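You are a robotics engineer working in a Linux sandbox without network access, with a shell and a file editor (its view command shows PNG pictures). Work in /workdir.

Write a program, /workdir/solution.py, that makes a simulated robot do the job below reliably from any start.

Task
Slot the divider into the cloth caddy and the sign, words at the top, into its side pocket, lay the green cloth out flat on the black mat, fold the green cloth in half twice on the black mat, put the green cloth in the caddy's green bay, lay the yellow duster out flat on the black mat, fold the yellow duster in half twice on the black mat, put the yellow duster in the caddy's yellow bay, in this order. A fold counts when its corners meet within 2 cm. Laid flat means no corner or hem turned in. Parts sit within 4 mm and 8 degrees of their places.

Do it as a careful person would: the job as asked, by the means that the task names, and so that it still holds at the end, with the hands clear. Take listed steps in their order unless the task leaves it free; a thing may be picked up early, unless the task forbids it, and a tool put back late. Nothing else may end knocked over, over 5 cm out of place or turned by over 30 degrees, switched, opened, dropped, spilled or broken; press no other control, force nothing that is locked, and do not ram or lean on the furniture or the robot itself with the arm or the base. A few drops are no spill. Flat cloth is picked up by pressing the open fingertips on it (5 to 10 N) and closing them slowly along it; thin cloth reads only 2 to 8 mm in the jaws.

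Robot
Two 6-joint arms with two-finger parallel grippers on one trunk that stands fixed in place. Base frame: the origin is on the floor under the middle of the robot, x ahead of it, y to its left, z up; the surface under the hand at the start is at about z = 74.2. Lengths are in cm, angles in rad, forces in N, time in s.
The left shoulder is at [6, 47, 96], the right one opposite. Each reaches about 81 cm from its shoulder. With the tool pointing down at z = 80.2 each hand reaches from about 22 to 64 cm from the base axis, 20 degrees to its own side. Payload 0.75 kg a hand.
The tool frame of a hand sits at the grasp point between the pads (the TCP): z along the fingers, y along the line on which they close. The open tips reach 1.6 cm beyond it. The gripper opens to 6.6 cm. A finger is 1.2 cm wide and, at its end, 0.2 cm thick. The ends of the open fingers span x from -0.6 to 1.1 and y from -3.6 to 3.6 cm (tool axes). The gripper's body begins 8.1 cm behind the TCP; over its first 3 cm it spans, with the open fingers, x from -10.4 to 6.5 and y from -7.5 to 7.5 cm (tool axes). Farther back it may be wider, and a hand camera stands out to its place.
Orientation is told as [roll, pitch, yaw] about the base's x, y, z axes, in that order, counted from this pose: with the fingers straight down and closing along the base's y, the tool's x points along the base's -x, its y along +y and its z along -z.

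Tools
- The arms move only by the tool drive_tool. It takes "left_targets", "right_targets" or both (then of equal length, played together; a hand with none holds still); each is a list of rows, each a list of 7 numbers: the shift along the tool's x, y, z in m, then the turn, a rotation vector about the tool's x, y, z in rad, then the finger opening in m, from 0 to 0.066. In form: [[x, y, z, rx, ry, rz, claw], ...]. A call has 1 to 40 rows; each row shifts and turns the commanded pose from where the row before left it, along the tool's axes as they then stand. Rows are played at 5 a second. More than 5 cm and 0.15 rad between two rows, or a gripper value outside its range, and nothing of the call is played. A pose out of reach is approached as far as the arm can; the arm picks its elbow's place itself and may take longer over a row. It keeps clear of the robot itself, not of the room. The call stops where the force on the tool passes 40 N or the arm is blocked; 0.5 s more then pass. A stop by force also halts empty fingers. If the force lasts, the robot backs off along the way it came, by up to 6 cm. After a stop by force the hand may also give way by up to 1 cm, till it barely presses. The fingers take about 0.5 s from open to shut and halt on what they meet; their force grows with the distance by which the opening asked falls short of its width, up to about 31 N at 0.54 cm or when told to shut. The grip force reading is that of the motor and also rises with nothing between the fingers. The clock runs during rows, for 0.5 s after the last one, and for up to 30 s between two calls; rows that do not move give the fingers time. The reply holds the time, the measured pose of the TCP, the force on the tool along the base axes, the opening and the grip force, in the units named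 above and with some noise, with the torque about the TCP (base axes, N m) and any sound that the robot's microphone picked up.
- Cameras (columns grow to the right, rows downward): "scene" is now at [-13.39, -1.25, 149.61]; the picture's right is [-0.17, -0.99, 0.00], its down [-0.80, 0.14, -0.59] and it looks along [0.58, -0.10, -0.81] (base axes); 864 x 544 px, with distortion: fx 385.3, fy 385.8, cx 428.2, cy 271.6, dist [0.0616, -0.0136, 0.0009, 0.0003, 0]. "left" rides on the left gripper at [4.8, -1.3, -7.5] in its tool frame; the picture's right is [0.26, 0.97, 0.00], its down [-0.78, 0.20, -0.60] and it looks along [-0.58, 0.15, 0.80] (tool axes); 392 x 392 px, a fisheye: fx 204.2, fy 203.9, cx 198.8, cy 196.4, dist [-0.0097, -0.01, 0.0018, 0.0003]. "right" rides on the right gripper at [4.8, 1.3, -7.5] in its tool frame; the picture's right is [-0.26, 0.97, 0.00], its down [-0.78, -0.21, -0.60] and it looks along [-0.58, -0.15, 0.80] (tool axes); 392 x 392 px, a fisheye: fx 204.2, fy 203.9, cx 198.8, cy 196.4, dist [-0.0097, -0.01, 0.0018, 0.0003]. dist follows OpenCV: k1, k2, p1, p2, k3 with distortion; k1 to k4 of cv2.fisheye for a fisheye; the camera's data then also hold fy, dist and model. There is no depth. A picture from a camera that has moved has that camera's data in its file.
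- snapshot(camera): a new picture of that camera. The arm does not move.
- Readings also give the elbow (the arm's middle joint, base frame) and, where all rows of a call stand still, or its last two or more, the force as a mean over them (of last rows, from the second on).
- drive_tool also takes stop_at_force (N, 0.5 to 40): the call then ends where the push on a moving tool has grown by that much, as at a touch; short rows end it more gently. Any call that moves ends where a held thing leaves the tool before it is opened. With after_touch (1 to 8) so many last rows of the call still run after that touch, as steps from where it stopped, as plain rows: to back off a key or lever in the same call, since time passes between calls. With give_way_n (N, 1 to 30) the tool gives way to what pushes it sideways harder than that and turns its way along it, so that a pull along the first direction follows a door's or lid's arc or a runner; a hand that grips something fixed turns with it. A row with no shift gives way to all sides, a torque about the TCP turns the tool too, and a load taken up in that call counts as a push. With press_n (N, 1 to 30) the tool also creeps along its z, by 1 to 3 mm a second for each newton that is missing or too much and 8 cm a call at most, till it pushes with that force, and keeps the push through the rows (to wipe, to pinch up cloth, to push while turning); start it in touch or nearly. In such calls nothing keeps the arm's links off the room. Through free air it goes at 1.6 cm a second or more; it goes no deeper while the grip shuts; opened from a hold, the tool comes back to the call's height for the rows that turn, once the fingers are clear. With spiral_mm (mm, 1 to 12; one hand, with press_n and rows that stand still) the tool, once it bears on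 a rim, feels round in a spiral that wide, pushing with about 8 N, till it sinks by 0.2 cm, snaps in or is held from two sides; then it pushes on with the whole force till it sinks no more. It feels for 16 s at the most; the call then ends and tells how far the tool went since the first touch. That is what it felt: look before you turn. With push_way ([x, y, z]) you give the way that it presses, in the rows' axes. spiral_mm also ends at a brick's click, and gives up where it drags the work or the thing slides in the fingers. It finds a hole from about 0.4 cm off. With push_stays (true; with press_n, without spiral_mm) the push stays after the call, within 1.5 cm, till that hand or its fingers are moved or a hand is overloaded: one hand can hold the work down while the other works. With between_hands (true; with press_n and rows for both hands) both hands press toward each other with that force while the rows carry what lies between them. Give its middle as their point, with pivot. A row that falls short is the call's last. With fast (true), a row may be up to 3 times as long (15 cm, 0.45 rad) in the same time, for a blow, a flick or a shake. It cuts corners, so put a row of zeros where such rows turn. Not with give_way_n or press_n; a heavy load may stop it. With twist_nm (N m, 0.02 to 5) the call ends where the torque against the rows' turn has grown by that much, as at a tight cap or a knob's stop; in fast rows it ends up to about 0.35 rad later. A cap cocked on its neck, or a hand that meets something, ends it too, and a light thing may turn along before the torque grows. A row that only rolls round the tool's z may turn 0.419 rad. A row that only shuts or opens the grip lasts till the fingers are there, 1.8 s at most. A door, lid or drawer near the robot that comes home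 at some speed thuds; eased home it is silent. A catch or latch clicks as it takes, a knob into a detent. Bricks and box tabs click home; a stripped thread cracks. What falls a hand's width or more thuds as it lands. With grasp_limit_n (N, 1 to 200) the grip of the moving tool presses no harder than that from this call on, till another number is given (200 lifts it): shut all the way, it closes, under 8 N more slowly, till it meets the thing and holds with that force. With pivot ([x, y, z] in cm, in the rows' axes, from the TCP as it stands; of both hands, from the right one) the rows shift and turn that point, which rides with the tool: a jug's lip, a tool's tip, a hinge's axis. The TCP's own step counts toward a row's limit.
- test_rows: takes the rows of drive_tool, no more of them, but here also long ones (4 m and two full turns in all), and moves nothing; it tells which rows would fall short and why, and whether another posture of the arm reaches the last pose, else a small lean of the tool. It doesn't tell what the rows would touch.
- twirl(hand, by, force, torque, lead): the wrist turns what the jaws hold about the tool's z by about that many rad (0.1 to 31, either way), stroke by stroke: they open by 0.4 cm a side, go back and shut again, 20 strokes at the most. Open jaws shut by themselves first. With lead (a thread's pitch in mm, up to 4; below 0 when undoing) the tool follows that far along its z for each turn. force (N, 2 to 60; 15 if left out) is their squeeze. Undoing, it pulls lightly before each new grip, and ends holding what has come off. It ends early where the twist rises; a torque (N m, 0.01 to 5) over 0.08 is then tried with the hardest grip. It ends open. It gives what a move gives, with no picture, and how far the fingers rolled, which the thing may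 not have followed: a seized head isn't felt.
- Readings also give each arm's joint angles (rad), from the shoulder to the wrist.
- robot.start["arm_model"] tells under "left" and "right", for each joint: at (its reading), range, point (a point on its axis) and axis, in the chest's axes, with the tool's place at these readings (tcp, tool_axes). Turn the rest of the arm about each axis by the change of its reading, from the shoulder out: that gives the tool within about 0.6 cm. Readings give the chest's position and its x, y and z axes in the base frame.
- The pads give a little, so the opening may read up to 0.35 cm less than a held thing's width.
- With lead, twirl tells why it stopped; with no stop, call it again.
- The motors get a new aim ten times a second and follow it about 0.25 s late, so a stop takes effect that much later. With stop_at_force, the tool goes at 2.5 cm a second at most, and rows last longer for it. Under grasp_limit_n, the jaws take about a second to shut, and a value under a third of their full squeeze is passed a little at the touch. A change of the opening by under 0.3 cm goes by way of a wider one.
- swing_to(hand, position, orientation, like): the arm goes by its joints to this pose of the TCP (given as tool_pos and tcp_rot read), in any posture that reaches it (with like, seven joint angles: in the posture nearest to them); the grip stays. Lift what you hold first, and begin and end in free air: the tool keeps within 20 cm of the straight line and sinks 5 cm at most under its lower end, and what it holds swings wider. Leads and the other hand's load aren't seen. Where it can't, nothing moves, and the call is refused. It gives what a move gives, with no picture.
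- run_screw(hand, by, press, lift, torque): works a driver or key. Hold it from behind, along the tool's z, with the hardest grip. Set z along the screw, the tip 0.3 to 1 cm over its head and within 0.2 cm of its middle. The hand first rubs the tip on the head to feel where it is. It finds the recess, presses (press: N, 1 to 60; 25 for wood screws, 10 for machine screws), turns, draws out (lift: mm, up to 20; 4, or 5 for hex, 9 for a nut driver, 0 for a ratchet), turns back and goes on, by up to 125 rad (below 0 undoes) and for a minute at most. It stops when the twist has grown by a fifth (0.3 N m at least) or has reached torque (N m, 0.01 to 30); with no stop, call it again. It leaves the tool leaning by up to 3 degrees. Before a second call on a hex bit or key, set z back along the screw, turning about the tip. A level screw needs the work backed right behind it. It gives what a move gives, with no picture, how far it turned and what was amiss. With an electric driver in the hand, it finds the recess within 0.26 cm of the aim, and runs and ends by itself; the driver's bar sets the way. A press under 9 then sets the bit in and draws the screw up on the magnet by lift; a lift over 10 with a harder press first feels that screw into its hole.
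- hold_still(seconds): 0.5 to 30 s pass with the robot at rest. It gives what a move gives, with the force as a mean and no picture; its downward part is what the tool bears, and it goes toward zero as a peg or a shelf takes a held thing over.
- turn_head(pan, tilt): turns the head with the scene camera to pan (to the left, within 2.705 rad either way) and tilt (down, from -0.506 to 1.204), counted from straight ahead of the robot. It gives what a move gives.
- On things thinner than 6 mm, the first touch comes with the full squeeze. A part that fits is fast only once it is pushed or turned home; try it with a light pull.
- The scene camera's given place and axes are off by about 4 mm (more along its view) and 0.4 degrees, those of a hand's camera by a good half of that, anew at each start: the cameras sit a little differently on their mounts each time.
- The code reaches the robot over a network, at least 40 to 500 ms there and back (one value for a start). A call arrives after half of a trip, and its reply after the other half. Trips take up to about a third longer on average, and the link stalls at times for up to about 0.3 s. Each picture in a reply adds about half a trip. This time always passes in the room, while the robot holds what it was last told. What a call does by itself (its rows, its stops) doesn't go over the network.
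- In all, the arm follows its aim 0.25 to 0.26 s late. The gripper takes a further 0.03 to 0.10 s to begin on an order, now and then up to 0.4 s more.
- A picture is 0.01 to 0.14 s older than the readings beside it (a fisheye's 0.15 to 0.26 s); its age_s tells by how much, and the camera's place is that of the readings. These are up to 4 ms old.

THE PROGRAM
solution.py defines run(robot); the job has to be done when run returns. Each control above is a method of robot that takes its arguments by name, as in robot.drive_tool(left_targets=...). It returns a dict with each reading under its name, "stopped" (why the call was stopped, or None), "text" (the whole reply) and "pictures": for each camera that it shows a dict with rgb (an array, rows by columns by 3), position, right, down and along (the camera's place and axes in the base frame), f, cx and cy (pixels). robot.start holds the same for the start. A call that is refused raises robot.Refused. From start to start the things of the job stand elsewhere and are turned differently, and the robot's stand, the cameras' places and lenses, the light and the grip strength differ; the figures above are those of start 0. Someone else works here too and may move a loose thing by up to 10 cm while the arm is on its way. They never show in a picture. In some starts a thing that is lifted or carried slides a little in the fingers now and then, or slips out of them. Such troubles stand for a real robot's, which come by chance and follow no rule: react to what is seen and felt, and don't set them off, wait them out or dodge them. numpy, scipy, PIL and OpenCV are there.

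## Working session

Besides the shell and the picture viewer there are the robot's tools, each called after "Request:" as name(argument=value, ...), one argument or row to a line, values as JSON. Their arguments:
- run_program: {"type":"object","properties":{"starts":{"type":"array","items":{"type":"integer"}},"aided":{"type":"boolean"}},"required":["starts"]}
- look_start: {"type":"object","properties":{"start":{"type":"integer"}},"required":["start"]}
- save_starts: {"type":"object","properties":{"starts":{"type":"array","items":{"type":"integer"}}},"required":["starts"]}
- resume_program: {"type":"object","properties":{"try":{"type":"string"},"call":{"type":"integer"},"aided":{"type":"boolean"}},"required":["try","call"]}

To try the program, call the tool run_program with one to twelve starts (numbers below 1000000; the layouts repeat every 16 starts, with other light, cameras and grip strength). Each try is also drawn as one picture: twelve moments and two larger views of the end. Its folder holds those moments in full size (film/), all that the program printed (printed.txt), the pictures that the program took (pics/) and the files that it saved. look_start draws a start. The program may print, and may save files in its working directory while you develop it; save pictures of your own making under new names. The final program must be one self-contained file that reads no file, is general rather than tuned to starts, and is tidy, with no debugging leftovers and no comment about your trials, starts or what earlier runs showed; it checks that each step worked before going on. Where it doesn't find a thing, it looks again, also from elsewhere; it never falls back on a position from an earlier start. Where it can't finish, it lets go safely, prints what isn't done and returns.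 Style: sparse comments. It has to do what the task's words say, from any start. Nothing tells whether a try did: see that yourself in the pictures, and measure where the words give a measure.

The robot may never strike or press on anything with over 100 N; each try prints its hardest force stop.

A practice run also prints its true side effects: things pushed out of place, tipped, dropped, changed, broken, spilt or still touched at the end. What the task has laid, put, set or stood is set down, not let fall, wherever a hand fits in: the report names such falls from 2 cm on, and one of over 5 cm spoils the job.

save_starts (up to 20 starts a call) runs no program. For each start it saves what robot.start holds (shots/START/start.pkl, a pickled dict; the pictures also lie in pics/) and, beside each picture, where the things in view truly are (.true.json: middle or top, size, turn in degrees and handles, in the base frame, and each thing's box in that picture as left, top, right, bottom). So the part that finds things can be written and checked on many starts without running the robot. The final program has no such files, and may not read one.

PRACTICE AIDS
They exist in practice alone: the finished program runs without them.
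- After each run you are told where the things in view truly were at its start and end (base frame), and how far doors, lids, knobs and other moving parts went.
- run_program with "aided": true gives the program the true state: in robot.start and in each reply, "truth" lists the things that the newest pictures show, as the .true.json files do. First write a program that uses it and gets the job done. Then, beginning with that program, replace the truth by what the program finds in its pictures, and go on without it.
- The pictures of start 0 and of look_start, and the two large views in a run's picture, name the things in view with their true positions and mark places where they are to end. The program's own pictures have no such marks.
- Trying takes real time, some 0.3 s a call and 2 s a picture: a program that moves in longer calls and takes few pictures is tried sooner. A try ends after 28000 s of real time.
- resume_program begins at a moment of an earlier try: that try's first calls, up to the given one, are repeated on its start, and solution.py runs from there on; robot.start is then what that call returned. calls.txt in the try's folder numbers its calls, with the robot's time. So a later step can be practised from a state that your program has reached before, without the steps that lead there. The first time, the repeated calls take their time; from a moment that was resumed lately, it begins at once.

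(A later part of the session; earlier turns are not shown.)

```bash
cd /workdir; cat src/g_hands.py
```

```text
BITE = 2.7
PINCH_OPENING = 4.5
HOVER = 5.0
LEANS = (0.1, 0.0, 0.2, -0.1, 0.3, -0.2, 0.4, -0.3, 0.5, -0.4, 0.6, -0.5)
DECK, DECK_SIZE = Pose([0, 0, 60]), (31, 80, 62)
HAND_BLOCKS = (((0, 0, -0.7), (2.4, 8, 4.6)), ((0, 0, -5.5), (4, 12.9, 5.2)), ((0, 0, -9.8), (7, 15, 3.4)),
               ((-6.8, 0, -11), (7.6, 6, 5.9)), ((5, 0, -7.7), (3, 5.4, 2.6)), ((0, 0, -17), (6, 7, 12)))


class Mishap(Exception):
    """The cloth slipped, or was not where it had been seen."""


class Pinch:
    """A place for the open fingertips; the hand's picture is checked within radius of point."""

    def __init__(self, arm, pose, point, radius, along=None, cost=0.0):
        self.arm, self.pose, self.point, self.radius, self.along, self.cost = arm, pose, point, radius, along, cost
        self.outer, self.offset, self.bite = 0.0, 0.0, BITE


def gap(*hands):
    """Clearance between two hands, each given as its arm and pose."""
    return min(box_distance(pose @ arm.body(pose.grip), other @ Pose(centre), size)
               for (arm, pose), (_, other) in (hands, hands[::-1]) for centre, size in HAND_BLOCKS)


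def cant_towards(direction, facing, cant):
    return cant * np.sign(direction @ left_of(heading(facing)))


class Hands:
    """Seeing, pinching, carrying and letting go of cloth."""

    def __init__(self, world):
        self.world, self.rig = world, world.rig
        self.held, self.missed = {}, []

    def seen(self, view, colour, plan, z):
        return sample(cloth_share(view, colour), view.project(at(plan.xy, z)), np.nan)

    def outline(self, colour, height=0.15):
        """The cloth as the head sees it, or None."""
        world, plan = self.world, self.world.plan
        view = world.overview()
        world.track_caddy(view)
        label = plan.fill(rectangle(world.bay(colour), LABEL_SIZE, 0.8))
        mask = (self.seen(view, colour, plan, SURFACE + height) > 0.45) & ~label
        for blob in blobs(morph(mask, cv2.MORPH_CLOSE, 1), 700):
            if world.table[blob].mean() > 0.4:
                return Outline(plan, ndi.binary_fill_holes(blob), SURFACE + height)
        return None

    def look(self, colour, height=0.15):
        self.stand_by()
        outline = self.outline(colour, height)
        if outline is None and not self.held:
            self.rig.park()
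            for pan, tilt in ((0.0, 0.0), (0.45, 0.0), (-0.45, 0.0), (0.0, 0.25)):
                self.world.glance(pan, tilt)
                outline = outline or self.outline(colour, height)
            self.world.glance(0.0, 0.0)
        DBG_look(self, colour, outline)
        if outline is None:
            raise Mishap("the cloth is not in sight")
        return outline

    def room(self, arm, pose):
        """Clearance of a hand from the caddy, what stands in it, the wall and the robot."""
        world, points = self.world, pose @ arm.body(pose.grip)
        plates = [plate.distance(points, world.caddy @ plate.seat) for plate in world.fitted]
        return min(plates + [world.caddy_gap(points), world.mat.pos[0] + 30 - points[:, 0].max(), box_distance(points, DECK, DECK_SIZE)])

    def fitting(self, arm, tip, yaw, opening, cant=0.0, leans=LEANS):
        """Poses with the open fingertips at tip that the arm reaches and has room for."""
        other, fingers = self.rig.other(arm), tip + np.outer(np.linspace(-0.5, 0.5, 7) * opening, at(left_of(heading(yaw)), 0.0))
        if self.world.caddy_gap(fingers) < 0.8:
            return
        for lean in leans:
            pose = tips_at(tip, hand_axes(yaw, lean, cant), opening)
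            if arm.reaches(pose.raised(-0.7), pose, slack=X.slack) and arm.reaches(pose.raised(HOVER + 1), slack=X.slack - 0.4) and self.room(arm, pose) > 0.8:
                if other not in self.held or gap((arm, pose), (other, other.goal.opened(0.0))) > 3.0:
                    yield abs(lean - 0.05) + 0.1 * abs(arm.roll(pose)), pose

    def edge_pinches(self, arm, outline, corner, ahead, offsets=(1.5, 2.2, 3.0, 4.0, 5.0)):
        """Ways of pinching an edge beside a corner with one fingertip on the cloth, the best first."""
        along = corner.ahead if ahead else corner.behind
        found = []
        for skew in (0, 0.2, -0.2, 0.4, -0.4):
            across = heading(angle_of(along) + skew + (np.pi / 2 if ahead else -np.pi / 2))
            for offset in offsets:
                rim = outline.rim(corner.xy + offset * along, across)
                if rim is not None and outline.inside(rim + BITE * across) > 1.0:
                    break
            else:
                continue
            tip = at(rim + (BITE - PINCH_OPENING / 2) * across, SURFACE)
            if box_distance(tip[None], self.world.caddy, TRAY_SIZE) < 0 or tip[0] < self.world.edge + 2:
                continue
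            extra = 2 * abs(skew) + 0.3 * abs(offset - offsets[0]) + sum(norm(rim - spot) < 3 for spot in self.missed)
            for flip in (0, np.pi):
                for cost, pose in islice(self.fitting(arm, tip, angle_of(along) + skew + flip, PINCH_OPENING), 4):
                    pinch = Pinch(arm, pose, rim, 5.5, heading(angle_of(along) + skew), cost + extra + 0.1 * flip)
                    pinch.outer, pinch.offset = -np.sign(across @ pose.axes[:2, 1]), offset
                    found.append(pinch)
        return sorted(found, key=lambda p: p.cost)

    def ridge_pinches(self, arm, tip, along, radius, opening=4.0, leans=LEANS, flips=(0, np.pi)):
        """Ways of raising a ridge that runs through tip, with both fingertips on the cloth, the best first."""
        found = [Pinch(arm, pose, tip[:2], radius, along, cost + 0.1 * flip) for flip in flips
                 for cost, pose in islice(self.fitting(arm, tip, angle_of(along) + flip, opening, leans=leans), 5)]
        return sorted(found, key=lambda p: p.cost)

    @staticmethod
    def together(first, second, least=3.5):
        pairs = sorted(product(first[:12], second[:12]), key=lambda p: p[0].cost + p[1].cost)
        return next((list(pair) for pair in pairs if gap(*((p.arm, p.pose) for p in pair)) > least), None)

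    def hover(self, poses, height=SURFACE + 12):
        """Brings hands to poses by a way above the things on the table."""
        paths = {}
        for arm, pose in poses.items():
            here = arm.goal
            far = norm((here.pos - pose.pos)[:2]) > 3 or abs(wrap(here.facing - pose.facing)) > 0.5
            away = here.raised(far * max(height - here.tip[2], 0), arm.aim.grip)
            above = (pose.raised(far * max(z - pose.tip[2], 0)) for z in height - np.arange(8))
            paths[arm] = [away if arm.reaches(away) else arm.reaching(away.tip, away.facing, grip=away.grip),
                          next(filter(arm.reaches, above), pose), pose]
        self.carry(paths, 24, rest=1)

    def locate(self, pinch, outline, colour, follow):
        """How far the hand is to move by its own picture; unless it is to follow the cloth, that is only checked."""
        arm, point = pinch.arm, pinch.point
        view = self.world.close_up(arm, learn=False)
        own = view.tool.twist_to(arm.pose) * [1, 1, 0, 0, 0, 1]
        if not pinch.radius:
            return own
        other = self.rig.other(arm)
        body = other.pose @ other.body(other.width)
        body = body[(body - view.pos) @ view.axes[:, 2] > 1]
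        if len(body) > 2:
            cv2.fillConvexPoly(view.classes, cv2.convexHull(view.project(body).astype(np.int32)), 0)
        patch = Plan(point - pinch.radius, point + pinch.radius, 0.2 + pinch.radius / 100)
        share = self.seen(view, colour, patch, outline.z)
        known = np.isfinite(share) & (np.linalg.norm(patch.xy - point, axis=-1) < pinch.radius)
        known &= np.abs(outline.inside(patch.xy)) < (5.5 if pinch.radius < 6 else 2.0)
        if known.sum() < 200:
            return own
        shift = np.zeros(2)
        for step, count in ((0.3, 8), (0.06, 4)):
            shifts = shift + step * np.array(list(product(range(-count, count + 1), repeat=2)))
            expected = np.clip(0.5 + 3 * outline.inside(patch.xy[known] - shifts[:, None]), 0, 1)
            misfit = np.abs(expected - share[known]).mean(1) + 0.008 * (shifts ** 2).sum(1)
            shift = shifts[misfit.argmin()]
        P('   locate', arm.name, shift, own[:2], view.fitted, round(misfit.min(), 3), known.sum()); DBG_aim(view, point, outline, shift)
        if misfit.min() > 0.25 - 0.05 * follow or norm(shift) > (2.6 if follow and misfit.min() < 0.12 else 1.8):
            self.missed.append(point)
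            raise Mishap("the cloth is not where it was seen")
        return own + np.r_[shift, 0, 0, 0, 0] * follow

    def reach_for(self, pinches, outline, colour, exact):
        """Brings the open fingertips onto the cloth."""
        self.hover({p.arm: p.pose.raised(HOVER) for p in pinches})
        for p in pinches:
            p.pose = p.pose.twisted(self.locate(p, outline, colour, not exact))
        self.carry({p.arm: p.pose.raised(1.5) for p in pinches}, 10, rest=1)
        self.rig.settle(*(p.arm for p in pinches), within=0.2, angle=0.012 if exact else 0.025, rounds=2 + exact, weights=(1, 1, 0.4))
        self.carry({p.arm: p.pose.raised(-0.3) for p in pinches}, 4)
        for _ in range(3 * exact):
            misses = {p: at(p.pose.tip - p.arm.pose.tip, 0.0) for p in pinches}
            P('   touch', [np.r_[miss @ p.pose.axes[:, 1], norm(miss)] for p, miss in misses.items()])
            off = [p for p, miss in misses.items() if abs(miss @ p.pose.axes[:, 1]) > 0.08 or norm(miss) > 0.5]
            if not off:
                break
            self.carry({p.arm: p.pose.raised(1.5) for p in off}, 8)
            for p in off:
                p.arm.trim[:3] += 0.8 * misses[p]
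            self.carry({p.arm: [p.pose.raised(1.5), p.pose.raised(-0.3)] for p in off}, 4)

    def rub(self, arms, openings, force, shifts=None):
        """Presses the fingertips down while they open or close."""
        touch = {arm: arm.aim.raised(arm.read.pos[2] - arm.aim.pos[2]) for arm in arms}
        stopped = self.rig.play({arm: [Pose(p.pos, p.axes, p.grip, (force + 2) * k) for k in (0.4, 0.7, 1, 1)] for arm, p in touch.items()})
        rows = {}
        for arm, p in touch.items():
            push, way = force + 2 + np.clip(force - arm.force[2], -5, 5), np.zeros(3) if shifts is None else shifts[arm]
            # the slight sway keeps the rows at their pace
            rows[arm] = [Pose(p.pos + p.axes[:, 0] * 0.012 * (k % 2) + way * (grip - openings[0]), p.axes, grip, push) for k, grip in enumerate(openings)]
        return stopped or self.rig.play(rows)

    def nip(self, pinches, force):
        """Closes the fingertips along the cloth, going on if it springs free on the way."""
        arms, opening = [p.arm for p in pinches], pinches[0].pose.grip
        for _ in range(3):
            stopped = self.rub(arms, np.r_[np.linspace(opening, 0, int(2 * opening) + 2), 0, 0], force)
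            opening = min(arm.width for arm in arms)
            if "left the tool" not in (stopped or "") or opening < 0.1:
                break
        return stopped

    def take(self, pinches, outline, colour, force=11.0, exact=False):
        self.reach_for(pinches, outline, colour, exact)
        self.grasped(pinches, self.nip(pinches, force))

    def grasped(self, pinches, stopped):
        for p in pinches:
            P('   pinched', p.arm.name, p.arm.width, 'at', p.point, p.arm.pose.tip - p.pose.tip, p.arm.force, ROBOT[0].time)
            self.held[p.arm] = p
        self.missed += [p.point for p in pinches]
        self.check(stopped)
        self.carry({p.arm: p.arm.pose.raised(2.5, 0.0) for p in pinches}, 8)
        self.missed = []

    def check(self, stopped):
        lost = [arm for arm in self.held if arm.width < 0.05 or "left the tool" in (stopped or "") and f"({arm.name} hand)" in stopped]
        for arm in lost:
            del self.held[arm]
        if lost or stopped:
            raise Mishap("the cloth slipped" if lost else stopped)

    def carry(self, paths, speed, **options):
        self.check(self.rig.move(paths, speed, **options))

    def insist(self, paths, speed, **options):
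        """A motion that is taken up again after a stop."""
        for _ in range(3):
            if not self.rig.move(paths, speed, **options):
                break

    def let_go(self, *arms):
        """Sets pinched edges down: the inner fingertip stays while the outer one strokes the hem out."""
        if not arms:
            return
        self.rig.move({arm: arm.goal.raised(SURFACE + 0.1 + 0.3 * arm.width - arm.goal.tip[2]) for arm in arms}, 8, stop_at_force=18)
        paths = {}
        for arm in arms:
            here, pinch = arm.goal, self.held.pop(arm)
            opening = pinch.bite + 0.8
            opened = here.shifted((unit(at(here.axes[:, 1], 0.0)) * pinch.outer + UP * abs(here.axes[2, 1])) * opening / 2, opening)
            paths[arm] = [opened, opened.raised(2.5), opened.raised(5.0, 6.0)]
        self.insist(paths, 10, grip_speed=4.5)

    def stroke(self, pinches, outline, colour):
        """Smooths corners: the inner fingertip holds the cloth while the outer one slides out over the corner."""
        arms = [p.arm for p in pinches]
        self.reach_for(pinches, outline, colour, False)
        self.rub(arms, np.r_[0.6, 0.6, np.linspace(0.6, 6.2, 9), 6.2], X.iron, {p.arm: at(p.along, 0.0) / 2 for p in pinches})
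        self.insist({arm: arm.goal.raised(4.0) for arm in arms}, 10)

    def lift_free(self):
        paths = {arm: [arm.goal.raised(0.5, max(arm.aim.grip, 3.0)), arm.goal.raised(max(SURFACE + 8 - arm.goal.tip[2], 0.5), PINCH_OPENING)]
                 for arm in self.rig.arms if arm not in self.held}
        if paths:
            self.insist(paths, 10)

    def recover(self):
        """Sets down on the mat whatever is still held."""
        mat = self.world.mat.pos
        self.lift_free()
        for attempt in range(2):
            try:
                self.stand_by()
                paths = {}
                for arm in self.held:
                    here, end = arm.goal, mat[:2] + (4, arm.side * (12 if len(self.held) > 1 else 3))
                    if here.tip[2] > SURFACE + 3.5 or box_distance(here.tip[None], self.world.mat, (*MAT_SIZE, 9)) > 0:
                        paths[arm] = [arm.reaching(at(xy, z), here.facing, 0.1, grip=0.0) for xy, z in
                                      ((here.tip, max(here.tip[2], SURFACE + 18)), (end - (12, 0), SURFACE + 22), (end, SURFACE + 2))]
                if paths:
                    self.carry(paths, 15)
                break
            except Mishap:
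                continue
        self.let_go(*self.held)

    def stand_by(self):
        """Takes the free hands out of the head's view of the mat."""
        poses = {}
        for arm in self.rig.arms:
            pose = tips_at(np.array([self.world.mat.pos[0] - 11, arm.side * 36, SURFACE + 19]), hand_axes(-arm.side * 1.0), PINCH_OPENING)
            if arm not in self.held and norm(arm.goal.pos - pose.pos) > 3:
                poses[arm] = pose
        if poses:
            self.hover(poses)

    def pair(self, middle, span, facings, angle=np.pi / 2, cant=0.0):
        """Poses of both hands holding a line; cant turns the fingers towards the robot."""
        reach, poses = at(heading(angle), 0.0) * span / 2, []
        for arm, facing in zip(self.rig.arms, facings):
            lean = (0.15 + max(24 - span, 0) * 0.045) * np.cos(facing - angle - (arm.side + 1) * np.pi / 2)
            poses.append(arm.reaching(middle + arm.side * reach, facing, lean, cant_towards(-heading(0.0), facing, cant), 0.0, 1.3))
        return poses

    def both(self, pairs, speed, **options):
        self.carry(dict(zip(self.rig.arms, zip(*pairs))), speed, **options)

    def span(self):
        return norm(self.rig.left.pose.tip - self.rig.right.pose.tip)

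    def hang(self, middle, span):
        """Lifts what both hands hold and brings it across in front of the robot; gives the hands' headings."""
        arms = self.rig.arms
        a, b = (arm.goal.tip for arm in arms)
        start, angle = (a + b) / 2, angle_of(a - b)
        facings, turns = np.array([arm.goal.facing for arm in arms]), np.zeros(2)
        for k, arm in enumerate(arms):
            # each hand turns its part of the cloth towards the other hand, the way that its last joint allows
            end = wrap(facings[k] - arm.side * np.pi / 2 - angle_of(self.held[arm].along) - arm.bearing(middle))
            turns[k] = end - wrap(facings[k] - arm.bearing(arm.goal.pos)) + arm.bearing(middle) - arm.bearing(arm.goal.pos)
        self.both([self.pair(at(start + (middle - start) * share, start[2] + (middle[2] - start[2]) * rise), span,
                             facings + turns * share, angle + wrap(np.pi / 2 - angle) * share)
                   for share, rise in ((0.05, 0.3), (0.2, 0.6), (0.5, 0.85), (0.8, 0.97), (1, 1))], 18, rest=1)
        return facings + turns

    def over_edge(self, length, end, height):
        """Way (x, z, share of the cant) that draws a hanging cloth over the table's edge, which combs it straight."""
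        edge, low = self.world.edge, max(0.45 * length, 6.5)
        return [(x, SURFACE + z, cant) for x, z, cant in (
            (edge - 3.5, length + 3, 0.5), (edge - 3.5, low, 1), (edge + 4, 0.6 * low, 1), (end - 4, height + 1, 1), (end, height, 1))]
```

```bash
cd /workdir; cat src/i_fold.py; cat dev/dbg.py; cat dev/p_x.py
```

```text
class Folder:
    """Folds by pinching along the middle: the halves hang together and are drawn down onto the mat."""

    def __init__(self, spreader):
        self.spreader, self.hands, self.world, self.rig = spreader, spreader.hands, spreader.world, spreader.rig
        self.colour, self.side, self.thickness = spreader.colour, spreader.side, spreader.thickness
        self.spine = heading(0.0)

    def box(self, outline):
        """The outline's four corners, anticlockwise, beginning with the two that end the last fold's spine."""
        points = cv2.boxPoints(cv2.minAreaRect(outline.points.astype(np.float32)))
        points = sorted(points, key=lambda p: wrap(angle_of(p - outline.centre) - angle_of(self.spine) - np.pi / 2))
        corners = [outline.corner_near(p, 2.0) for p in points]
        return np.array([p if c is None else c.xy for p, c in zip(points, corners)])

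    def release(self, arms, opening=2.4):
        """Opens the hands without moving the finger under the spine, and draws them back along the fingers."""
        paths = {}
        for arm in arms:
            here = arm.goal
            opened = here.shifted(here.axes[:, 1] * np.sign(here.axes[2, 1]) * opening / 2, opening)
            paths[arm] = [opened, opened.shifted(-3 * here.axes[:, 2]), opened.shifted(-4 * here.axes[:, 2] + 3 * UP, opening + 1.5)]
        self.hands.held.clear()
        self.hands.insist(paths, 8, grip_speed=4)

    def middle_pinches(self, corners, inset=2.2):
        near_right, far_right, far_left, near_left = corners
        # the half that ends on top comes out a little longer
        share = 0.5 - 1.5 * self.thickness / self.side
        left, right = near_left + share * (far_left - near_left), near_right + share * (far_right - near_right)
        along = unit(left - right)
        return self.hands.together(*(self.hands.ridge_pinches(arm, at(end - arm.side * inset * along, SURFACE), -arm.side * along, 16)
                                     for arm, end in zip(self.rig.arms, (left, right))))

    def fold_once(self, outline, pinches):
        hands, spreader, length = self.hands, self.spreader, self.side / 2 - 1.5
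        span = norm(pinches[0].pose.tip - pinches[1].pose.tip) - 0.3
        hands.take(pinches, outline, self.colour, exact=True)
        DBG_note(self, 'nip1')
        facings = hands.hang(np.array([spreader.near + 6, spreader.middle, SURFACE + length + 3]), span)
        way = hands.over_edge(length, spreader.near + length + 0.8, 1.3)
        mat = self.world.mat.pos[1]
        middle = np.clip(4.5 * np.sign(mat), mat - 3, mat + 3)
        pairs = [hands.pair(np.array([x, middle, z]), span, facings, cant=0.45 * cant) for x, z, cant in way]
        hands.both(pairs[:1], 12, rest=3)
        hands.both(pairs[1:], 10, rest=1)
        DBG_note(self, 'laid1')
        self.release(self.rig.arms)
        self.spine = heading(0.0)

    def lift(self, arm, height):
        here = arm.goal
        return [arm.reaching(at(here.tip, SURFACE + z), here.facing, 0.1, grip=0.0) for z in (6, height)]

    def cross_pinches(self, outline):
        """Two ridges across the halved cloth, so close together that the near hand leans over the far one's camera."""
        hands, corners = self.hands, self.box(outline)
        hem, along = corners[2:].mean(0), unit(left_of(corners[3] - corners[2]))
        along *= np.sign(along[0])
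        depth, found = np.median(outline.between_rims(hem, along), 0), []
        for arm in self.rig.arms:
            line = hem - arm.side * (X.bias or 2.6 * self.thickness) * left_of(along)
            near, far = (at(line + x * along, SURFACE + self.thickness) for x in (depth[0] + X.inset, depth[1] - 2.3))
            near = hands.ridge_pinches(arm, near, along, 16, X.opening, (0.45, 0.55, 0.63), [0])
            far = hands.ridge_pinches(self.rig.other(arm), far, along, 16, X.opening, (0.07, 0.0, -0.08, -0.16, -0.24), [0])
            found += [pair for pair in [hands.together(near, far, 2.7)] if pair]
        if not found:
            raise Mishap("the cloth is out of reach")
        return min(found, key=lambda pair: pair[0].cost)

    def fold_again(self, outline):
        hands, length = self.hands, self.side / 2 - 1.5
        near, far = pinches = self.cross_pinches(outline)
        hands.hover({near.arm: near.pose.shifted(at(-2.9 * near.along, HOVER)), far.arm: far.pose.raised(HOVER)})
        hands.take(pinches, outline, self.colour, X.force, True)
        if min(p.arm.width for p in pinches) < 0.13 + 1.55 * self.thickness:
            P('M   THIN', [p.arm.width for p in pinches])
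        DBG_note(self, 'nip2'); P('M   lifted', [p.arm.width for p in pinches])
        start = level((near.pose.tip + far.pose.tip) / 2, near.pose.tip[2], angle_of(near.along))
        holds, yaw = {p.arm: start.inverse() @ p.pose for p in pinches}, -near.arm.side * np.pi / 2

        def carried(frames):
            return {arm: [(frame @ hold).opened(0.0) for frame in frames] for arm, hold in holds.items()}

        way = hands.over_edge(length, self.spreader.near + length + 1.0, 1.3 + 2 * self.thickness)
        for cant, y in product((0.45, 0.35, 0.25, 0.15, 0.0), (-4, -2, 0, 2, 4)):
            frames = [Pose([x, y, z], turn([0, share * (cant if x > 35 else 0.45), 0]) @ turn(UP * yaw)) for x, z, share in way]
            if all(arm.reaches(*path[-2:], slack=0.3) and hands.room(arm, path[-1]) > 1 for arm, path in carried(frames).items()):
                break
        P('   bar', cant, y)
        lifted = start.raised(length + 3 - self.thickness)
        turning = [level(start.pos + share ** 2 * (frames[0].pos - start.pos), lifted.pos[2], start.yaw + share * (yaw - start.yaw))
                   for share in (0.2, 0.4, 0.6, 0.8)]
        hands.carry(carried([lifted, *turning, frames[0]]), 12, rest=3)
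        DBG_note(self, 'hang2'); P('M   hung', [p.arm.width for p in pinches])
        hands.carry(carried(frames[1:]), 10, rest=1)
        DBG_note(self, 'laid2')
        self.release(self.rig.arms)
        self.spine = heading(0.0)

    def take_spine(self, outline, arm):
        """One fingertip comes down on the spine while the other slides in under it."""
        hands, corners = self.hands, self.box(outline)
        middle, along = corners[:2].mean(0), unit(corners[1] - corners[0])
        inward, bite, opening = left_of(along), X.bite, X.bite + 1.6
        for cant in (0.38, 0.28, 0.18):
            tip = at(middle + inward * (bite - opening / 2 * np.cos(cant)), SURFACE + opening / 2 * np.sin(cant) + 0.1)
            options = [option for yaw in (angle_of(along), angle_of(-along))
                       for option in islice(hands.fitting(arm, tip, yaw, opening, cant_towards(inward, yaw, cant)), 1)]
            if options:
                break
        else:
            raise Mishap("the cloth is out of reach")
        pinch = Pinch(arm, min(options, key=lambda o: o[0])[1], middle, 12)
        hands.reach_for([pinch], outline, self.colour, False)
        DBG_shot(self, arm, 're1')
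        start = pinch.pose.raised(-0.4)
        closed = start.shifted(at(inward * np.cos(cant), -np.sin(cant)) * opening / 2, 0.0)
        stopped = self.rig.move({arm: closed}, 4, grip_speed=2.5, rest=2)
        DBG_shot(self, arm, 're2')
        hands.grasped([pinch], stopped)
        return np.sign(inward @ left_of(heading(pinch.pose.facing)))

    def stow(self, outline):
        """Draws the cloth by its spine over the caddy's rim into the bay."""
        hands, arm, length = self.hands, self.rig.right, self.side / 2 - 1
        side = self.take_spine(outline, arm)
        bay = self.world.bay(self.colour)
        facing, height = bay.yaw + (side < 0) * np.pi, 1.3 + 2 * self.thickness
        path = [arm.reaching(bay @ [0, y, z], facing, 0.1, side * cant, 0.0) for y, z, cant in (
            (13.5, length + 2.5, 0.2), (12, length + 1, 0.3), (5, 0.75 * length, 0.3), (-2.5, 5, 0.3), (-6.1, height + 0.5, 0.25), (-6.1, height, 0.25))]
        hands.carry({arm: self.lift(arm, length + 3) + path[:1]}, 12, rest=3)
        DBG_note(self, 'hang3')
        P('   room', [round(hands.room(arm, p), 1) for p in path])
        hands.carry({arm: path[1:]}, 8, rest=1)
        DBG_note(self, 'laid3')
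        self.release([arm])

    def neat(self, outline, folds):
        """Whether the outline is that of the cloth so often folded, with its corners together."""
        short, long = sorted(cv2.minAreaRect(outline.points.astype(np.float32))[1])
        half = self.side / 2
        P('   neat', folds, round(short, 2), round(long, 2), round(outline.area / short / long, 3))
        if folds == 1:
            return half - 1 < short < half + X.f1 and abs(long - self.side) < 1.5 and outline.area > 0.88 * short * long
        return half - 1 < short and long < half + X.f2 and outline.area > 0.85 * short * long

    def from_above(self, xy, z):
        """The cloth around xy as the right hand sees it, or None."""
        hands, arm = self.hands, self.rig.right
        facing = arm.bearing(xy)
        hands.hover({arm: arm.reaching(at(xy - 9 * heading(facing), SURFACE + 18), facing, -0.3, grip=OPEN)})
        view, plan = self.world.close_up(arm, learn=False), Plan(xy - 19, xy + 19, 0.25)
        found = blobs(morph(hands.seen(view, self.colour, plan, z) > 0.45, cv2.MORPH_CLOSE, 1), 700)
        outline = Outline(plan, ndi.binary_fill_holes(found[0]), z) if found else None
        DBG_above(self, view, plan, z, outline)
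        return outline

    def stowed(self):
        bay = self.world.bay(self.colour)
        outline = self.from_above(bay.pos[:2], bay.pos[2] + 3 * self.thickness)
        measure(self, 'stow', outline)
        return outline is not None and self.neat(outline, 2) and np.abs(bay.inverse() @ at(outline.points, 0.0))[:, :2].max() < BAY_SIZE / 2 + 0.6

    def work(self):
        """Lays the cloth out, folds it twice and stows it; each step is checked, and a poor one is made again."""
        hands, spreader, folds, retries = self.hands, self.spreader, 0, 0
        for _ in range(X.looks):
            try:
                outline = hands.look(self.colour, 0.15 + folds * self.thickness)
                if folds:
                    measure(self, 'f%d' % folds, outline)
                if folds == 2 and not self.neat(outline, 2):
                    folds, retries = 1, retries + 1
                if folds and (retries > 2 or not self.neat(outline, folds) or not self.world.on_mat(outline, 0.5)):
                    P('M   AGAIN')
                    folds = retries = 0
                if folds == 0:
                    corners = spreader.work_on(outline)
                    pinches = corners is not None and self.middle_pinches(corners)
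                    if pinches:
                        folds, spreader.smoothed = 1, 0
                        self.fold_once(outline, pinches)
                    elif corners is not None:
                        spreader.open_further(outline)
                elif folds == 1:
                    folds = 2
                    self.fold_again(outline)
                else:
                    retries += 1
                    measure(self, 'f2h', self.from_above(outline.centre, SURFACE + 3 * self.thickness))
                    self.stow(outline)
                    if self.stowed():
                        return
                    folds = 0
            except Mishap as mishap:
                P('M   mishap', ROBOT[0].n, str(mishap)[:60])
                hands.recover() if folds else spreader.carry_on()
        raise Trouble("it is not folded and in its bay")


import pickle, time, os, json
np.set_printoptions(precision=2, suppress=True, linewidth=170, legacy='1.25')
def P(*a):
    with open('log.txt','a') as f: print(*a, file=f)
class _Counting:
    def __init__(self,robot): self._r=robot; self.n=0; self.truth={}; self.start=robot.start; self.Refused=robot.Refused; self.time=robot.start.get('time',0)
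    def __getattr__(self,name):
        f=getattr(self._r,name)
        def g(**k):
            self.n+=1
            r=f(**k)
            self.time=r.get('time',self.time)
            for t in r.get('truth') or []: self.truth[t['name']]=t
            return r
        return g
ROBOT=[None]; VERBOSE=False
def guarded(fn):
    def run(robot):
        import traceback
        ROBOT[0]=_Counting(robot)
        try: fn(ROBOT[0])
        except Exception: P(traceback.format_exc()); print('CRASH')
    return run
class _Pk(pickle.Pickler):
    def persistent_id(self,o):
        if isinstance(o,type) and globals().get(o.__name__) is o: return 'C'+o.__name__
        if o is ROBOT[0]: return 'R'
class _Un(pickle.Unpickler):
    def persistent_load(self,p): return ROBOT[0] if p=='R' else globals()[p[1:]]
def checkpoint(w,tag=''):
    n=ROBOT[0].n
    w.rig.reply={k:v for k,v in w.rig.reply.items() if k!='pictures'}
    with open(f'ck{n}.pkl','wb') as f: _Pk(f).dump((w,n,ROBOT[0].truth))
    if tag: P('CHECKPOINT',n,tag,'t',ROBOT[0].time)
def restore():
    run,n=open('/workdir/dev/resume.txt').read().split()
    w,n,ROBOT[0].truth=_Un(open(f'/workdir/runs/{run}/ck{n}.pkl','rb')).load()
    ROBOT[0].n=n
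    return w
def T(name):
    t=ROBOT[0].truth.get({GREEN:'green cloth',YELLOW:'yellow duster'}.get(name,name))
    return t
def corners(name):
    t=T(name); return None if t is None else np.array(t['own_corners'])
_cu=World.close_up
def close_up(self,arm,*a,**k):
    v=_cu(self,arm,*a,**k); VERBOSE and P('   close_up',ROBOT[0].n,arm.name,v.fitted,v.surprise[:3],np.degrees(v.surprise[3:])); return v
World.close_up=close_up
_k=[0]
def save(name,im):
    _k[0]+=1; cv2.imwrite(f'd{ROBOT[0].n:03d}_{_k[0]:02d}_{name}.png',np.ascontiguousarray(im[:,:,::-1]))
def dots(im,px,c=(255,0,255),r=1):
    for q in np.reshape(px,(-1,2)):
        if abs(q).max()<5000: cv2.circle(im,(int(round(q[0])),int(round(q[1]))),r,c,-1)
    return im
_play=Rig.play
def play(self,paths,*a,**k):
    r=_play(self,paths,*a,**k)
    x=[l for l in self.reply['text'].split('\n') if not l.startswith(('left_','right_','chest','head','time','stops so')) and 'joints allow' not in l and "row's line" not in l]
    if x: P('   !',ROBOT[0].n,self.reply['time'],x)
    return r
Rig.play=play
if 'Fitter' in globals():
    _ih=Fitter.in_hand
    def in_hand(self,arm,plate,held):
        h,v=_ih(self,arm,plate,held)
        if h is not None:
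            P('   in_hand',h.pos,held.twist_to(h)*[1,1,1,57,57,57],arm.width)
            pose=v.tool@h; save('held',dots(v.rgb.copy(),v.project(pose@plate.edges(pose,v.pos).points)))
        else: P('   LOST',arm.width)
        return h,v
    Fitter.in_hand=in_hand
WALL=time.time()
_ov=World.overview
def overview(self):
    self.last=_ov(self); return self.last
World.overview=overview
def my_corners(w,c):
    t=T(c); m=T('black mat')
    if t is None or m is None: return None
    return np.array(t['own_corners'])+at(w.mat.pos[:2]-np.array(m['top'])[:2],0.0)
def DBG_look(h,colour,o,tag='look'):
    w=h.world; v=w.last; t=T(colour)
    P('LOOK',ROBOT[0].n,'t',ROBOT[0].time,'wall',round(time.time()-WALL),'held',[a.name for a in h.held],'area',o and round(o.area/28**2,2),t and (t['lies_open'],t['own_corners']))
    if o is None: return
    P('    ',[(tuple(np.round(q.xy,1).tolist()),round(np.degrees(q.angle)),round(q.quality,2)) for q in o.corners])
    sub=Plan(o.centre-23,o.centre+23,46/320); im=sample(v.rgb,v.project(at(sub.xy,SURFACE))).copy()
    for q in o.corners: cv2.circle(im,tuple(int(x) for x in sub.cell(q.xy)[::-1]),int(3+6*q.quality),(255,0,0),1)
    c=my_corners(w,colour)
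    if c is not None: dots(im,sub.cell(c)[:,::-1],r=2)
    save(tag,im[::-1,::-1]); keep(v,c,colour,tag)
    w.last=None; checkpoint(TOP[0])
TOP=[None]
def keep(v,c,colour,tag):
    with open(f'h{ROBOT[0].n:03d}_{tag}.pkl','wb') as f: pickle.dump(({k:x for k,x in v.__dict__.items() if k!='tool'},c,colour),f)
def DBG_aim(view,point,o,shift):
    im=view.rgb.copy(); dots(im,view.project(at(o.points[::2]+shift,o.z)),r=0)
    dots(im,view.project(at(point+shift,SURFACE)),(255,0,0),3)
    save('aim',im[:320,36:356])
def DBG_shot(f,arm,tag):
    v=f.world.view(arm.name); save(tag,v.rgb[:320,36:356][::-1,::-1]); keep(v,my_corners(f.world,f.colour),f.colour,tag+arm.name)
def record(f,tag,**k):
    c=my_corners(f.world,f.colour)
    d=dict(tag=tag,n=ROBOT[0].n,t=ROBOT[0].time,colour='gy'[f.colour==YELLOW],c=None if c is None else np.round(c,2).tolist(),tips=[np.round(a.pose.tip,2).tolist() for a in f.rig.arms],w=[a.width for a in f.rig.arms],**k)
    with open('rec.jsonl','a') as g: print(json.dumps(d),file=g)
def DBG_note(f,tag):
    w=f.world; v=w.overview(); c=my_corners(w,f.colour); w.last=None
    im=v.rgb.copy()
    if c is not None: dots(im,v.project(c))
    save(tag,im[130:450,290:610]); record(f,tag)
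def DBG_hand(sp,arm,tag):
    v=sp.world.close_up(arm,learn=False); keep(v,my_corners(sp.world,sp.colour),sp.colour,tag+arm.name)
    save(tag,v.rgb[:320,36:356][::-1,::-1])
START=int(re.findall(r'start(\d+)',os.getcwd()+'start0')[0])
class X: force=24; opening=6.4; inset=1.3; bite=3.2; twice=0; slack=0.4; bias=0.0; limit=0; rows=0; iron=11; short=1.0; smooth=1; accept=2.2; f1=2.2; f2=3.0; looks=14
Pose.push=0.0
def variant():
    q=open('/workdir/dev/queue.txt').read().split('\n'); open('/workdir/dev/queue.txt','w').write('\n'.join(q[1:]))
    open('/workdir/dev/resume.txt','w').write(' '.join(q[0].split()[:2]))
    for kv in q[0].split()[2:]: k,v=kv.split('='); setattr(X,k,eval(v))
    P('M VARIANT',q[0])
def measure(f,tag,o=None):
    c=my_corners(f.world,f.colour); t=T(f.colour)
    if c is None: return
    box=None if o is None else np.round(sorted(cv2.minAreaRect(o.points.astype(np.float32))[1]),1)
    if tag[:4]=='flat': r='open %.2f sides %s z %s'%(t['lies_open'],np.round([norm(c[k]-c[k-1]) for k in range(4)],1),np.round(c[:,2]-74.2,1))
    elif tag=='f1':
        pairs=min((((0,1),(2,3)),((0,3),(1,2))),key=lambda p:sum(norm(c[a]-c[b]) for a,b in p))
        pairs=sorted([sorted([c[a],c[b]],key=lambda q:q[2]) for a,b in pairs],key=lambda p:-p[0][1])
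        r='WORST %.1f '%max(norm(a-b) for a,b in pairs)+' '.join(str(np.round(b-a,1)) for a,b in pairs)
    else:
        d=c[np.argsort(c[:,2])]
        r='XY %.1f 3d %.1f '%(max(norm((a-b)[:2]) for a in c for b in c),max(norm(a-b) for a in c for b in c))+' '.join(str(np.round(q-d[0],1)) for q in d[1:])
    ref=f.world.mat.pos if tag!='stow' else f.world.bay(f.colour).pos
    P('M','gy'[f.colour==YELLOW],tag,ROBOT[0].n,'t%d'%ROBOT[0].time,r,'box',box,'at',np.round((c.mean(0)-ref)[:2],1))
    record(f,tag,box=None if box is None else box.tolist(),spine=f.spine.tolist())
def DBG_above(f,v,plan,z,o):
    c=my_corners(f.world,f.colour); keep(v,c,f.colour,'above')
    sub=Plan(plan.low+6,plan.low+32,26/320); im=sample(v.rgb,v.project(at(sub.xy,z))).copy()
    if o is not None: dots(im,sub.cell(o.points[::2])[:,::-1],(255,0,0),0)
    if c is not None: dots(im,sub.cell(v.on_plane(v.project(c),z))[:,::-1],r=2)
    save('above',im[::-1,::-1])
def cloth(h,colour):
    f=TOP[0]=Folder(Spreader(h,colour,28.0,0.3 if colour==GREEN else 0.15))
    f.work(); P('M DONE',ROBOT[0].time); h.rig.park(); DBG_note(f,'end'); measure(f,'stow')
@guarded
def run(robot):
    rig=Rig(robot); w=World(rig); rig.park(); w.survey(); w.calibrate(); f=Fitter(w); f.place(f.divider); f.place(f.sign)
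    h=Hands(w); cloth(h,GREEN); cloth(h,YELLOW)
```

```bash
cd /workdir; cat src/h_spread.py; cat src/f_outline.py
```

```text
class Spreader:
    """Opens a cloth out: what trails when it is drawn over the mat is always one of its corners or hems."""

    def __init__(self, hands, colour, side, thickness):
        self.hands, self.world, self.rig = hands, hands.world, hands.rig
        self.colour, self.side, self.thickness = colour, side, thickness
        mat = self.world.mat.pos
        self.near = mat[0] - MAT_SIZE[0] / 2 + 2.0
        self.middle = mat[1] + np.clip(-mat[1], -1.5, 1.5)
        self.rng = np.random.default_rng(0)
        self.doubtful, self.stale, self.smoothed, self.crosswise, self.open_corner = [], 0, 0, False, None

    def square(self, outline):
        """The corners of the spread cloth, anticlockwise from the near right one, and by how much each falls short."""
        box = cv2.boxPoints(cv2.minAreaRect(outline.points.astype(np.float32)))
        box = np.array(sorted(box, key=lambda p: angle_of(p - outline.centre)), float)
        sides = np.linalg.norm(box - np.roll(box, 1, 0), axis=1)
        short = -outline.inside(box)
        P('   square', round(outline.area / self.side ** 2, 3), sides[:2], short, self.world.on_mat(outline))
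        spread = outline.area > 0.92 * self.side ** 2 and np.abs(sides - self.side).max() < 1.8 and short.max() < 3
        return (box, short) if spread and self.world.on_mat(outline, 0.5) else (None, None)

    @staticmethod
    def bulge(outline, a, b):
        return np.abs((outline.between(a, b) - a.xy) @ left_of(unit(b.xy - a.xy))).max()

    def hems(self, outline):
        """Pairs of corners that seem to be the ends of one hem, the likeliest first."""
        found = []
        for a, b in product(outline.corners, repeat=2):
            length = norm(a.xy - b.xy) / self.side
            if 0.72 < length < 1.07 and len(outline.between(a, b)) * outline.plan.step < 1.25 * length * self.side:
                nearness = left_of(unit(b.xy - a.xy))[0]
                score = a.quality + b.quality + 0.2 * abs(nearness) - 3 * max(0.97 - length, 0) - 0.15 * self.bulge(outline, a, b)
                score -= 0.5 * sum(norm(c.xy - xy) < 6 for c in (a, b) for xy in self.doubtful)
                if score > 0.3 and (nearness > -0.5 or not self.hands.held):
                    found.append((score + self.rng.uniform(0, 0.1), a, b))
        return sorted(found, key=lambda f: -f[0])

    def hem_pinches(self, outline):
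        hands, rig = self.hands, self.rig
        held, hands.held, pair = hands.held, {}, None
        for score, a, b in self.hems(outline)[:3]:
            P('   hem', round(score, 2), a.xy, b.xy)
            left, right = (a, b) if a.xy[1] > b.xy[1] else (b, a)
            pair = pair or hands.together(hands.edge_pinches(rig.left, outline, left, left is a),
                                          hands.edge_pinches(rig.right, outline, right, right is a))
        hands.held = held
        return pair

    def tip_pinch(self, arm, outline, depth, partner=None):
        """A pinch at the corner that lies farthest by the measure depth."""
        farthest = max((depth(c.xy) for c in outline.corners), default=0)
        found = []
        for corner in outline.corners:
            # seen from the head, raised folds look like corners on the far side
            hidden = max(-corner.inward @ unit(corner.xy), 0) * (outline.area < 0.4 * self.side ** 2 and partner is None)
            cost = 0.4 * (farthest - depth(corner.xy)) - corner.sharpness + hidden + self.rng.uniform(0, 0.2)
            # held exactly on its diagonal, a cloth hides one free corner under the other
            opposite = partner is not None and norm(corner.xy - partner) > self.side + 6.5
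            for ahead in (True, False) if cost < 2 else ():
                options = {"offsets": (5.0, 6.0, 4.0)} if opposite else {}
                for pinch in self.hands.edge_pinches(arm, outline, corner, ahead, **options)[:1]:
                    towards = 0 if partner is None else pinch.along @ unit(partner - pinch.point)
                    found.append((cost + 0.6 * pinch.cost - 0.5 * towards, pinch))
        return min(found, key=lambda f: f[0])[1] if found else None

    def take_one_layer(self, pinches, outline):
        """Where an edge pinch has caught several layers, a light one farther in takes only the top one."""
        hands, again = self.hands, []
        hands.take(pinches, outline, self.colour)
        for p in pinches:
            pose = p.pose.shifted(-2.2 * p.outer * unit(at(p.pose.axes[:, 1], 0.0)) + at(p.along, 0.0) * 1.5)
            if p.arm.width > 0.18 + 1.3 * self.thickness and p.arm.reaches(pose) and hands.room(p.arm, pose) > 0.8:
                again.append(Pinch(p.arm, pose, p.point, 0.0, p.along))
                again[-1].outer, again[-1].offset, again[-1].bite = p.outer, p.offset + 1.5, 5.7
        if again:
            hands.let_go(*(p.arm for p in again))
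            hands.take(again, outline, self.colour, 8.0)

    def any_pinch(self, outline):
        """A pinch somewhere on the cloth, for when no corner can be had."""
        hands, plan = self.hands, outline.plan
        spots = plan.xy[outline.field > min(2.5, 0.6 * outline.field.max())]
        for spot in spots[self.rng.permutation(len(spots))[:25]]:
            for arm, yaw in product(self.rig.arms, (0.0, np.pi / 2)):
                pinches = hands.ridge_pinches(arm, at(spot, SURFACE + 0.9), heading(self.world.caddy.yaw + yaw), 0.0, 5.5)
                if pinches and spot[0] > self.world.edge + 3:
                    return pinches[0]
        raise Mishap("the cloth is out of reach")

    def trail(self, arm):
        """One hand lets the cloth hang free and draws it out along the table."""
        hands, here, x = self.hands, arm.goal, self.near + 7.5
        top = self.side * 1.41
        if arm is self.rig.left:
            first, way = max(self.world.mat.pos[1] - 12, -12), ((0, top), (14, top - 14), (28, 12), (38, 4), (44, 2))
        else:
            first, way = self.world.mat.pos[1] + 10, ((-6, top), (0, top - 10), (-8, 14), (-16, 4), (-19, 2))
        tips = [np.array([x, first + y, SURFACE + z]) for y, z in way]
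        tips = [at(here.tip + share * (tips[0] - here.tip), SURFACE + z) for share, z in ((0.1, 16), (0.5, top - 5))] + tips
        path = [arm.reaching(tips[0], here.facing)]
        path += [arm.reaching(tip, -arm.side * max(abs(arm.bearing(tip)), 0.9), 0.15) for tip in tips[1:]]
        hands.carry({arm: path[:3]}, 20, rest=4)
        hands.carry({arm: path[3:]}, 20)
        self.crosswise = False
        if arm is self.rig.right:
            hands.let_go(arm)

    def spread(self):
        """Both hands let the cloth hang free, pull it taut and draw it onto the mat."""
        hands, arms = self.hands, self.rig.arms
        span = norm(arms[0].goal.tip - arms[1].goal.tip) - 0.3
        hang = np.array([self.near + 6, self.middle, SURFACE + self.side + 3])
        facings = hands.hang(hang, span)
        while span < 1.41 * self.side - 2:
            span += 2.0
            hands.both([hands.pair(hang, span, facings)], 8, rest=1)
            P('   span', round(span, 1), round(hands.span(), 1))
            if span - hands.span() > 0.8:
                break
        span = hands.span() - 0.6
        is_hem = abs(span + sum(p.offset for p in hands.held.values()) - self.side) < 3
        length = np.interp(span, [self.side - 2, 1.41 * self.side - 5], [self.side - 1.5, 0.75 * self.side])
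        # a pinched hem stays turned in unless it leads the way
        leading = np.array([hands.held[arm].outer * arm.goal.axes[0, 1] for arm in arms])
        towards = is_hem and (leading < 0).all()
        if towards:
            end = self.near + 1.5
            way = [(end + x, SURFACE + z, cant) for x, z, cant in (
                (length + 4, length + 2, -1), (length - 1, length - 2, -1), (0.6 * length, 0.58 * length, -1),
                (0.3 * length, 0.22 * length, -0.6), (3, 2.5, 0), (0, 1.2, 0))]
        else:
            end = self.near + length + 0.8
            way = [(x, z, cant * (x < end - 5)) for x, z, cant in hands.over_edge(length, end, 1.2)]
        middle = self.middle - is_hem * (hands.held[arms[0]].offset - hands.held[arms[1]].offset) / 2
        while middle < self.middle + 8 and hands.room(arms[1], hands.pair(at([end, middle], SURFACE), span, facings)[1].opened(4.5)) < 1.0:
            middle += 0.5
        pairs = [hands.pair(np.array([x, middle, z]), span, facings, cant=0.3 * cant) for x, z, cant in way]
        P('   spread', round(span, 1), 'hem', is_hem, 'leading', leading, 'middle', middle)
        hands.both(pairs[:1], 15, rest=3)
        hands.both(pairs[1:], [20] * (len(pairs) - 2) + [10])
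        self.doubtful = [arm.goal.tip[:2] for arm, lead in zip(arms, leading) if (lead < 0) != towards]
        self.crosswise = not is_hem
        if is_hem:
            hands.let_go(*arms)

    def strokes(self, arm, corner, centre):
        """Ways of stroking out over a corner, the best first."""
        for skew in (0.0, 0.3, -0.3, 0.55, -0.55):
            outward = heading(angle_of(corner - centre) + skew)
            start = corner + 1.9 * unit(centre - corner) - 3.0 * outward
            found = []
            for p in self.hands.ridge_pinches(arm, at(start, SURFACE), left_of(outward), 0.0, 0.6):
                end, p.along = p.pose.shifted(at(2.8 * outward, 0.0), 6.2), outward
                if self.hands.room(arm, end) > 0.5 and arm.reaches(end):
                    found.append(p)
            if found:
                break
        return found

    def smooth(self, outline, corners, short):
        for pair in ((3, 0), (2, 1)):
            options = [self.strokes(arm, corners[k], corners.mean(0)) for arm, k in zip(self.rig.arms, pair) if short[k] > X.short]
            pinches = len(options) > 1 and self.hands.together(*options) or [found[0] for found in options if found][:1]
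            P('   smooth', [len(found) for found in options], len(pinches))
            if pinches:
                self.hands.stroke(pinches, outline, self.colour)

    def open_further(self, outline):
        hands, rig, held = self.hands, self.rig, list(self.hands.held)
        share, hint, self.open_corner, self.smoothed = outline.area / self.side ** 2, self.open_corner, None, 0
        self.stale = 0 if share > 0.8 else self.stale
        pinches = self.hem_pinches(outline) if share > 0.48 and len(held) != 1 and self.stale < 2 else None
        if pinches:
            self.stale += 1
            hands.let_go(*held)
            self.take_one_layer(pinches, outline)
            return self.spread()
        if held:
            keeper = min(held[::-1], key=lambda arm: hands.held[arm].offset > 3.5 or not hands.held[arm].outer)
            hold = keeper.goal.tip[:2]
            hands.let_go(*(arm for arm in held if arm is not keeper))
            pinch = self.tip_pinch(rig.other(keeper), outline, (lambda xy: -xy[0]) if self.crosswise else lambda xy: norm(xy - hold), hold)
            if pinch is None or norm(pinch.point - hold) < 14 or len(hands.missed) > 1:
                return hands.let_go(keeper)
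            self.take_one_layer([pinch], outline) if self.crosswise else hands.take([pinch], outline, self.colour)
            return self.spread()
        self.stale = 0
        pinch = len(hands.missed) < 3 and self.tip_pinch(rig.left, outline, lambda xy: 0.0 if hint is None else -norm(xy - hint))
        if pinch and (hint is not None or share > 0.4):
            self.take_one_layer([pinch], outline)
        else:
            pinch = pinch or self.any_pinch(outline)
            hands.take([pinch], outline, self.colour)
        return self.trail(pinch.arm)

    def carry_on(self):
        """After a mishap: a corner that is still held is kept for the next step."""
        hands = self.hands
        try:
            hands.lift_free()
            if len(hands.held) == 1:
                arm, = hands.held
                if arm.goal.tip[2] > SURFACE + 5:
                    hands.stand_by()
                    self.trail(arm)
                return
        except Mishap:
            pass
        hands.recover()

    def work_on(self, outline):
        """Takes the next step towards a flat cloth; gives its corners once it is."""
        corners, short = (None, None) if self.hands.held else self.square(outline)
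        if corners is not None:
            measure(TOP[0], 'flat%d' % self.smoothed, outline); P('M   short', short)
            if short.max() > X.short and self.smoothed < X.smooth:
                self.smoothed += 1
                return self.smooth(outline, corners, short)
            if short.max() < X.accept:
                return corners
        self.open_further(outline)
        return None


class Corner:
    """A convex point of an outline, with the directions of the edges that leave it."""

    def __init__(self, outline, index):
        self.index = index
        lines, bend = [], 0.0
        for way in (1, -1):
            points = outline.stretch(index + 3 * way, index + 15 * way)
            middle = points.mean(0)
            _, spread, axes = np.linalg.svd(points - middle)
            lines.append((middle, axes[0] * np.sign(axes[0] @ (points[-1] - points[0]))))
            bend += spread[1] / np.sqrt(len(points))
        (a, self.ahead), (b, self.behind) = lines
        self.angle = float(np.arccos(np.clip(self.ahead @ self.behind, -1, 1)))
        self.xy = outline.points[index]
        meet = a + self.ahead * np.linalg.lstsq(np.c_[self.ahead, -self.behind], b - a, rcond=None)[0][0]
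        blunt = norm(meet - self.xy)
        if blunt < 0.8:
            self.xy = meet
        self.inward = unit(self.ahead + self.behind)
        self.quality = float(np.exp(-((self.angle - np.pi / 2) / 0.4) ** 2 - (blunt / 0.9) ** 2 - (bend / 0.25) ** 2))
        self.sharpness = float(np.clip((2.2 - outline.wedge(index)) / 0.8, 0, 1))


class Outline:
    """A cloth seen from above; its points run anticlockwise, a grid step apart."""

    def __init__(self, plan, mask, z):
        self.plan, self.mask, self.z = plan, mask, z
        self.area = mask.sum() * plan.step ** 2
        self.centre = plan.xy[mask].mean(0)
        self.field = plan.distance(~mask) - plan.distance(mask)
        rim = max(cv2.findContours(mask.astype(np.uint8), cv2.RETR_EXTERNAL, cv2.CHAIN_APPROX_NONE)[0], key=len)
        points = ndi.gaussian_filter1d(plan.low + rim[:, 0, ::-1] * plan.step, 1.0, axis=0, mode="wrap")
        if cv2.contourArea(points.astype(np.float32), True) < 0:
            points = points[::-1]
        points = np.vstack([points, points[:1]])
        way = np.r_[0, np.cumsum(np.linalg.norm(np.diff(points, axis=0), axis=1))]
        self.points = np.stack([np.interp(np.arange(0, way[-1], plan.step), way, p) for p in points.T], 1)
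        into, onward = self.points - np.roll(self.points, 8, 0), np.roll(self.points, -8, 0) - self.points
        turning = wrap(np.arctan2(onward[:, 1], onward[:, 0]) - np.arctan2(into[:, 1], into[:, 0]))
        peaks = (turning == ndi.maximum_filter1d(turning, 15, mode="wrap")) & (turning > 0.45)
        self.corners = [Corner(self, int(k)) for k in np.flatnonzero(peaks)]

    def stretch(self, first, last):
        way = 1 if last >= first else -1
        return self.points[np.arange(first, last + way, way) % len(self.points)]

    def wedge(self, index):
        a, tip, b = self.points[(index + np.array([-8, 0, 8])) % len(self.points)]
        return float(np.arccos(np.clip(unit(a - tip) @ unit(b - tip), -1, 1)))

    def corner_near(self, xy, within=3.0):
        near = [c for c in self.corners if norm(c.xy - xy) < within]
        return min(near, key=lambda c: norm(c.xy - xy) - 2 * c.sharpness, default=None)

    def between(self, a, b):
        return self.stretch(a.index, a.index + (b.index - a.index) % len(self.points))

    def inside(self, xy):
        """Distance from the rim, negative outside."""
        return self.plan.value(self.field, xy, -9.0)

    def between_rims(self, xy, way):
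        """How far along way from xy the cloth begins and ends, on a few lines side by side."""
        steps = np.arange(-30, 30, 0.1)
        lines = (self.inside(xy + aside * left_of(way) + np.outer(steps, way)).ravel() > 0 for aside in np.arange(-3, 3.1, 1.0))
        return np.array([steps[line][[0, -1]] for line in lines if line.any()])

    def rim(self, xy, inward):
        """Where a line coming inward past xy first meets the cloth."""
        line = xy + np.outer(np.arange(-3.5, 4, 0.1), inward)
        depth = self.inside(line)
        enters = np.flatnonzero((depth[:-1] <= 0) & (depth[1:] > 0))
        return line[enters[0]] + 0.05 * inward if len(enters) else None


def cloth_share(view, colour):
    """For each pixel, how much of it the cloth covers; NaN where the fingers hide the view."""
    rgb = view.rgb.astype(np.float32) * (TABLE_COLOUR / view.balance).astype(np.float32)
    rough = view.classes == colour
    core, rest = morph(rough, cv2.MORPH_ERODE, 1), ~morph(rough, cv2.MORPH_DILATE, 1) & (view.classes > 0)

    def nearby(where):
        weight = cv2.GaussianBlur(where.astype(np.float32), (0, 0), 1.5)[..., None]
        return cv2.GaussianBlur(rgb * where[..., None], (0, 0), 1.5) / np.maximum(weight, 1e-4), weight[..., 0] > 0.01

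    (cloth, has_cloth), (ground, has_ground) = nearby(core), nearby(rest)
    share = ((rgb - ground) * (cloth - ground)).sum(-1) / np.maximum(((cloth - ground) ** 2).sum(-1), 1)
    share = np.where(has_cloth & has_ground & ~core & ~rest, np.clip(share, 0, 1), rough)
    return np.where(view.classes > 0, share, np.nan).astype(np.float32)
```

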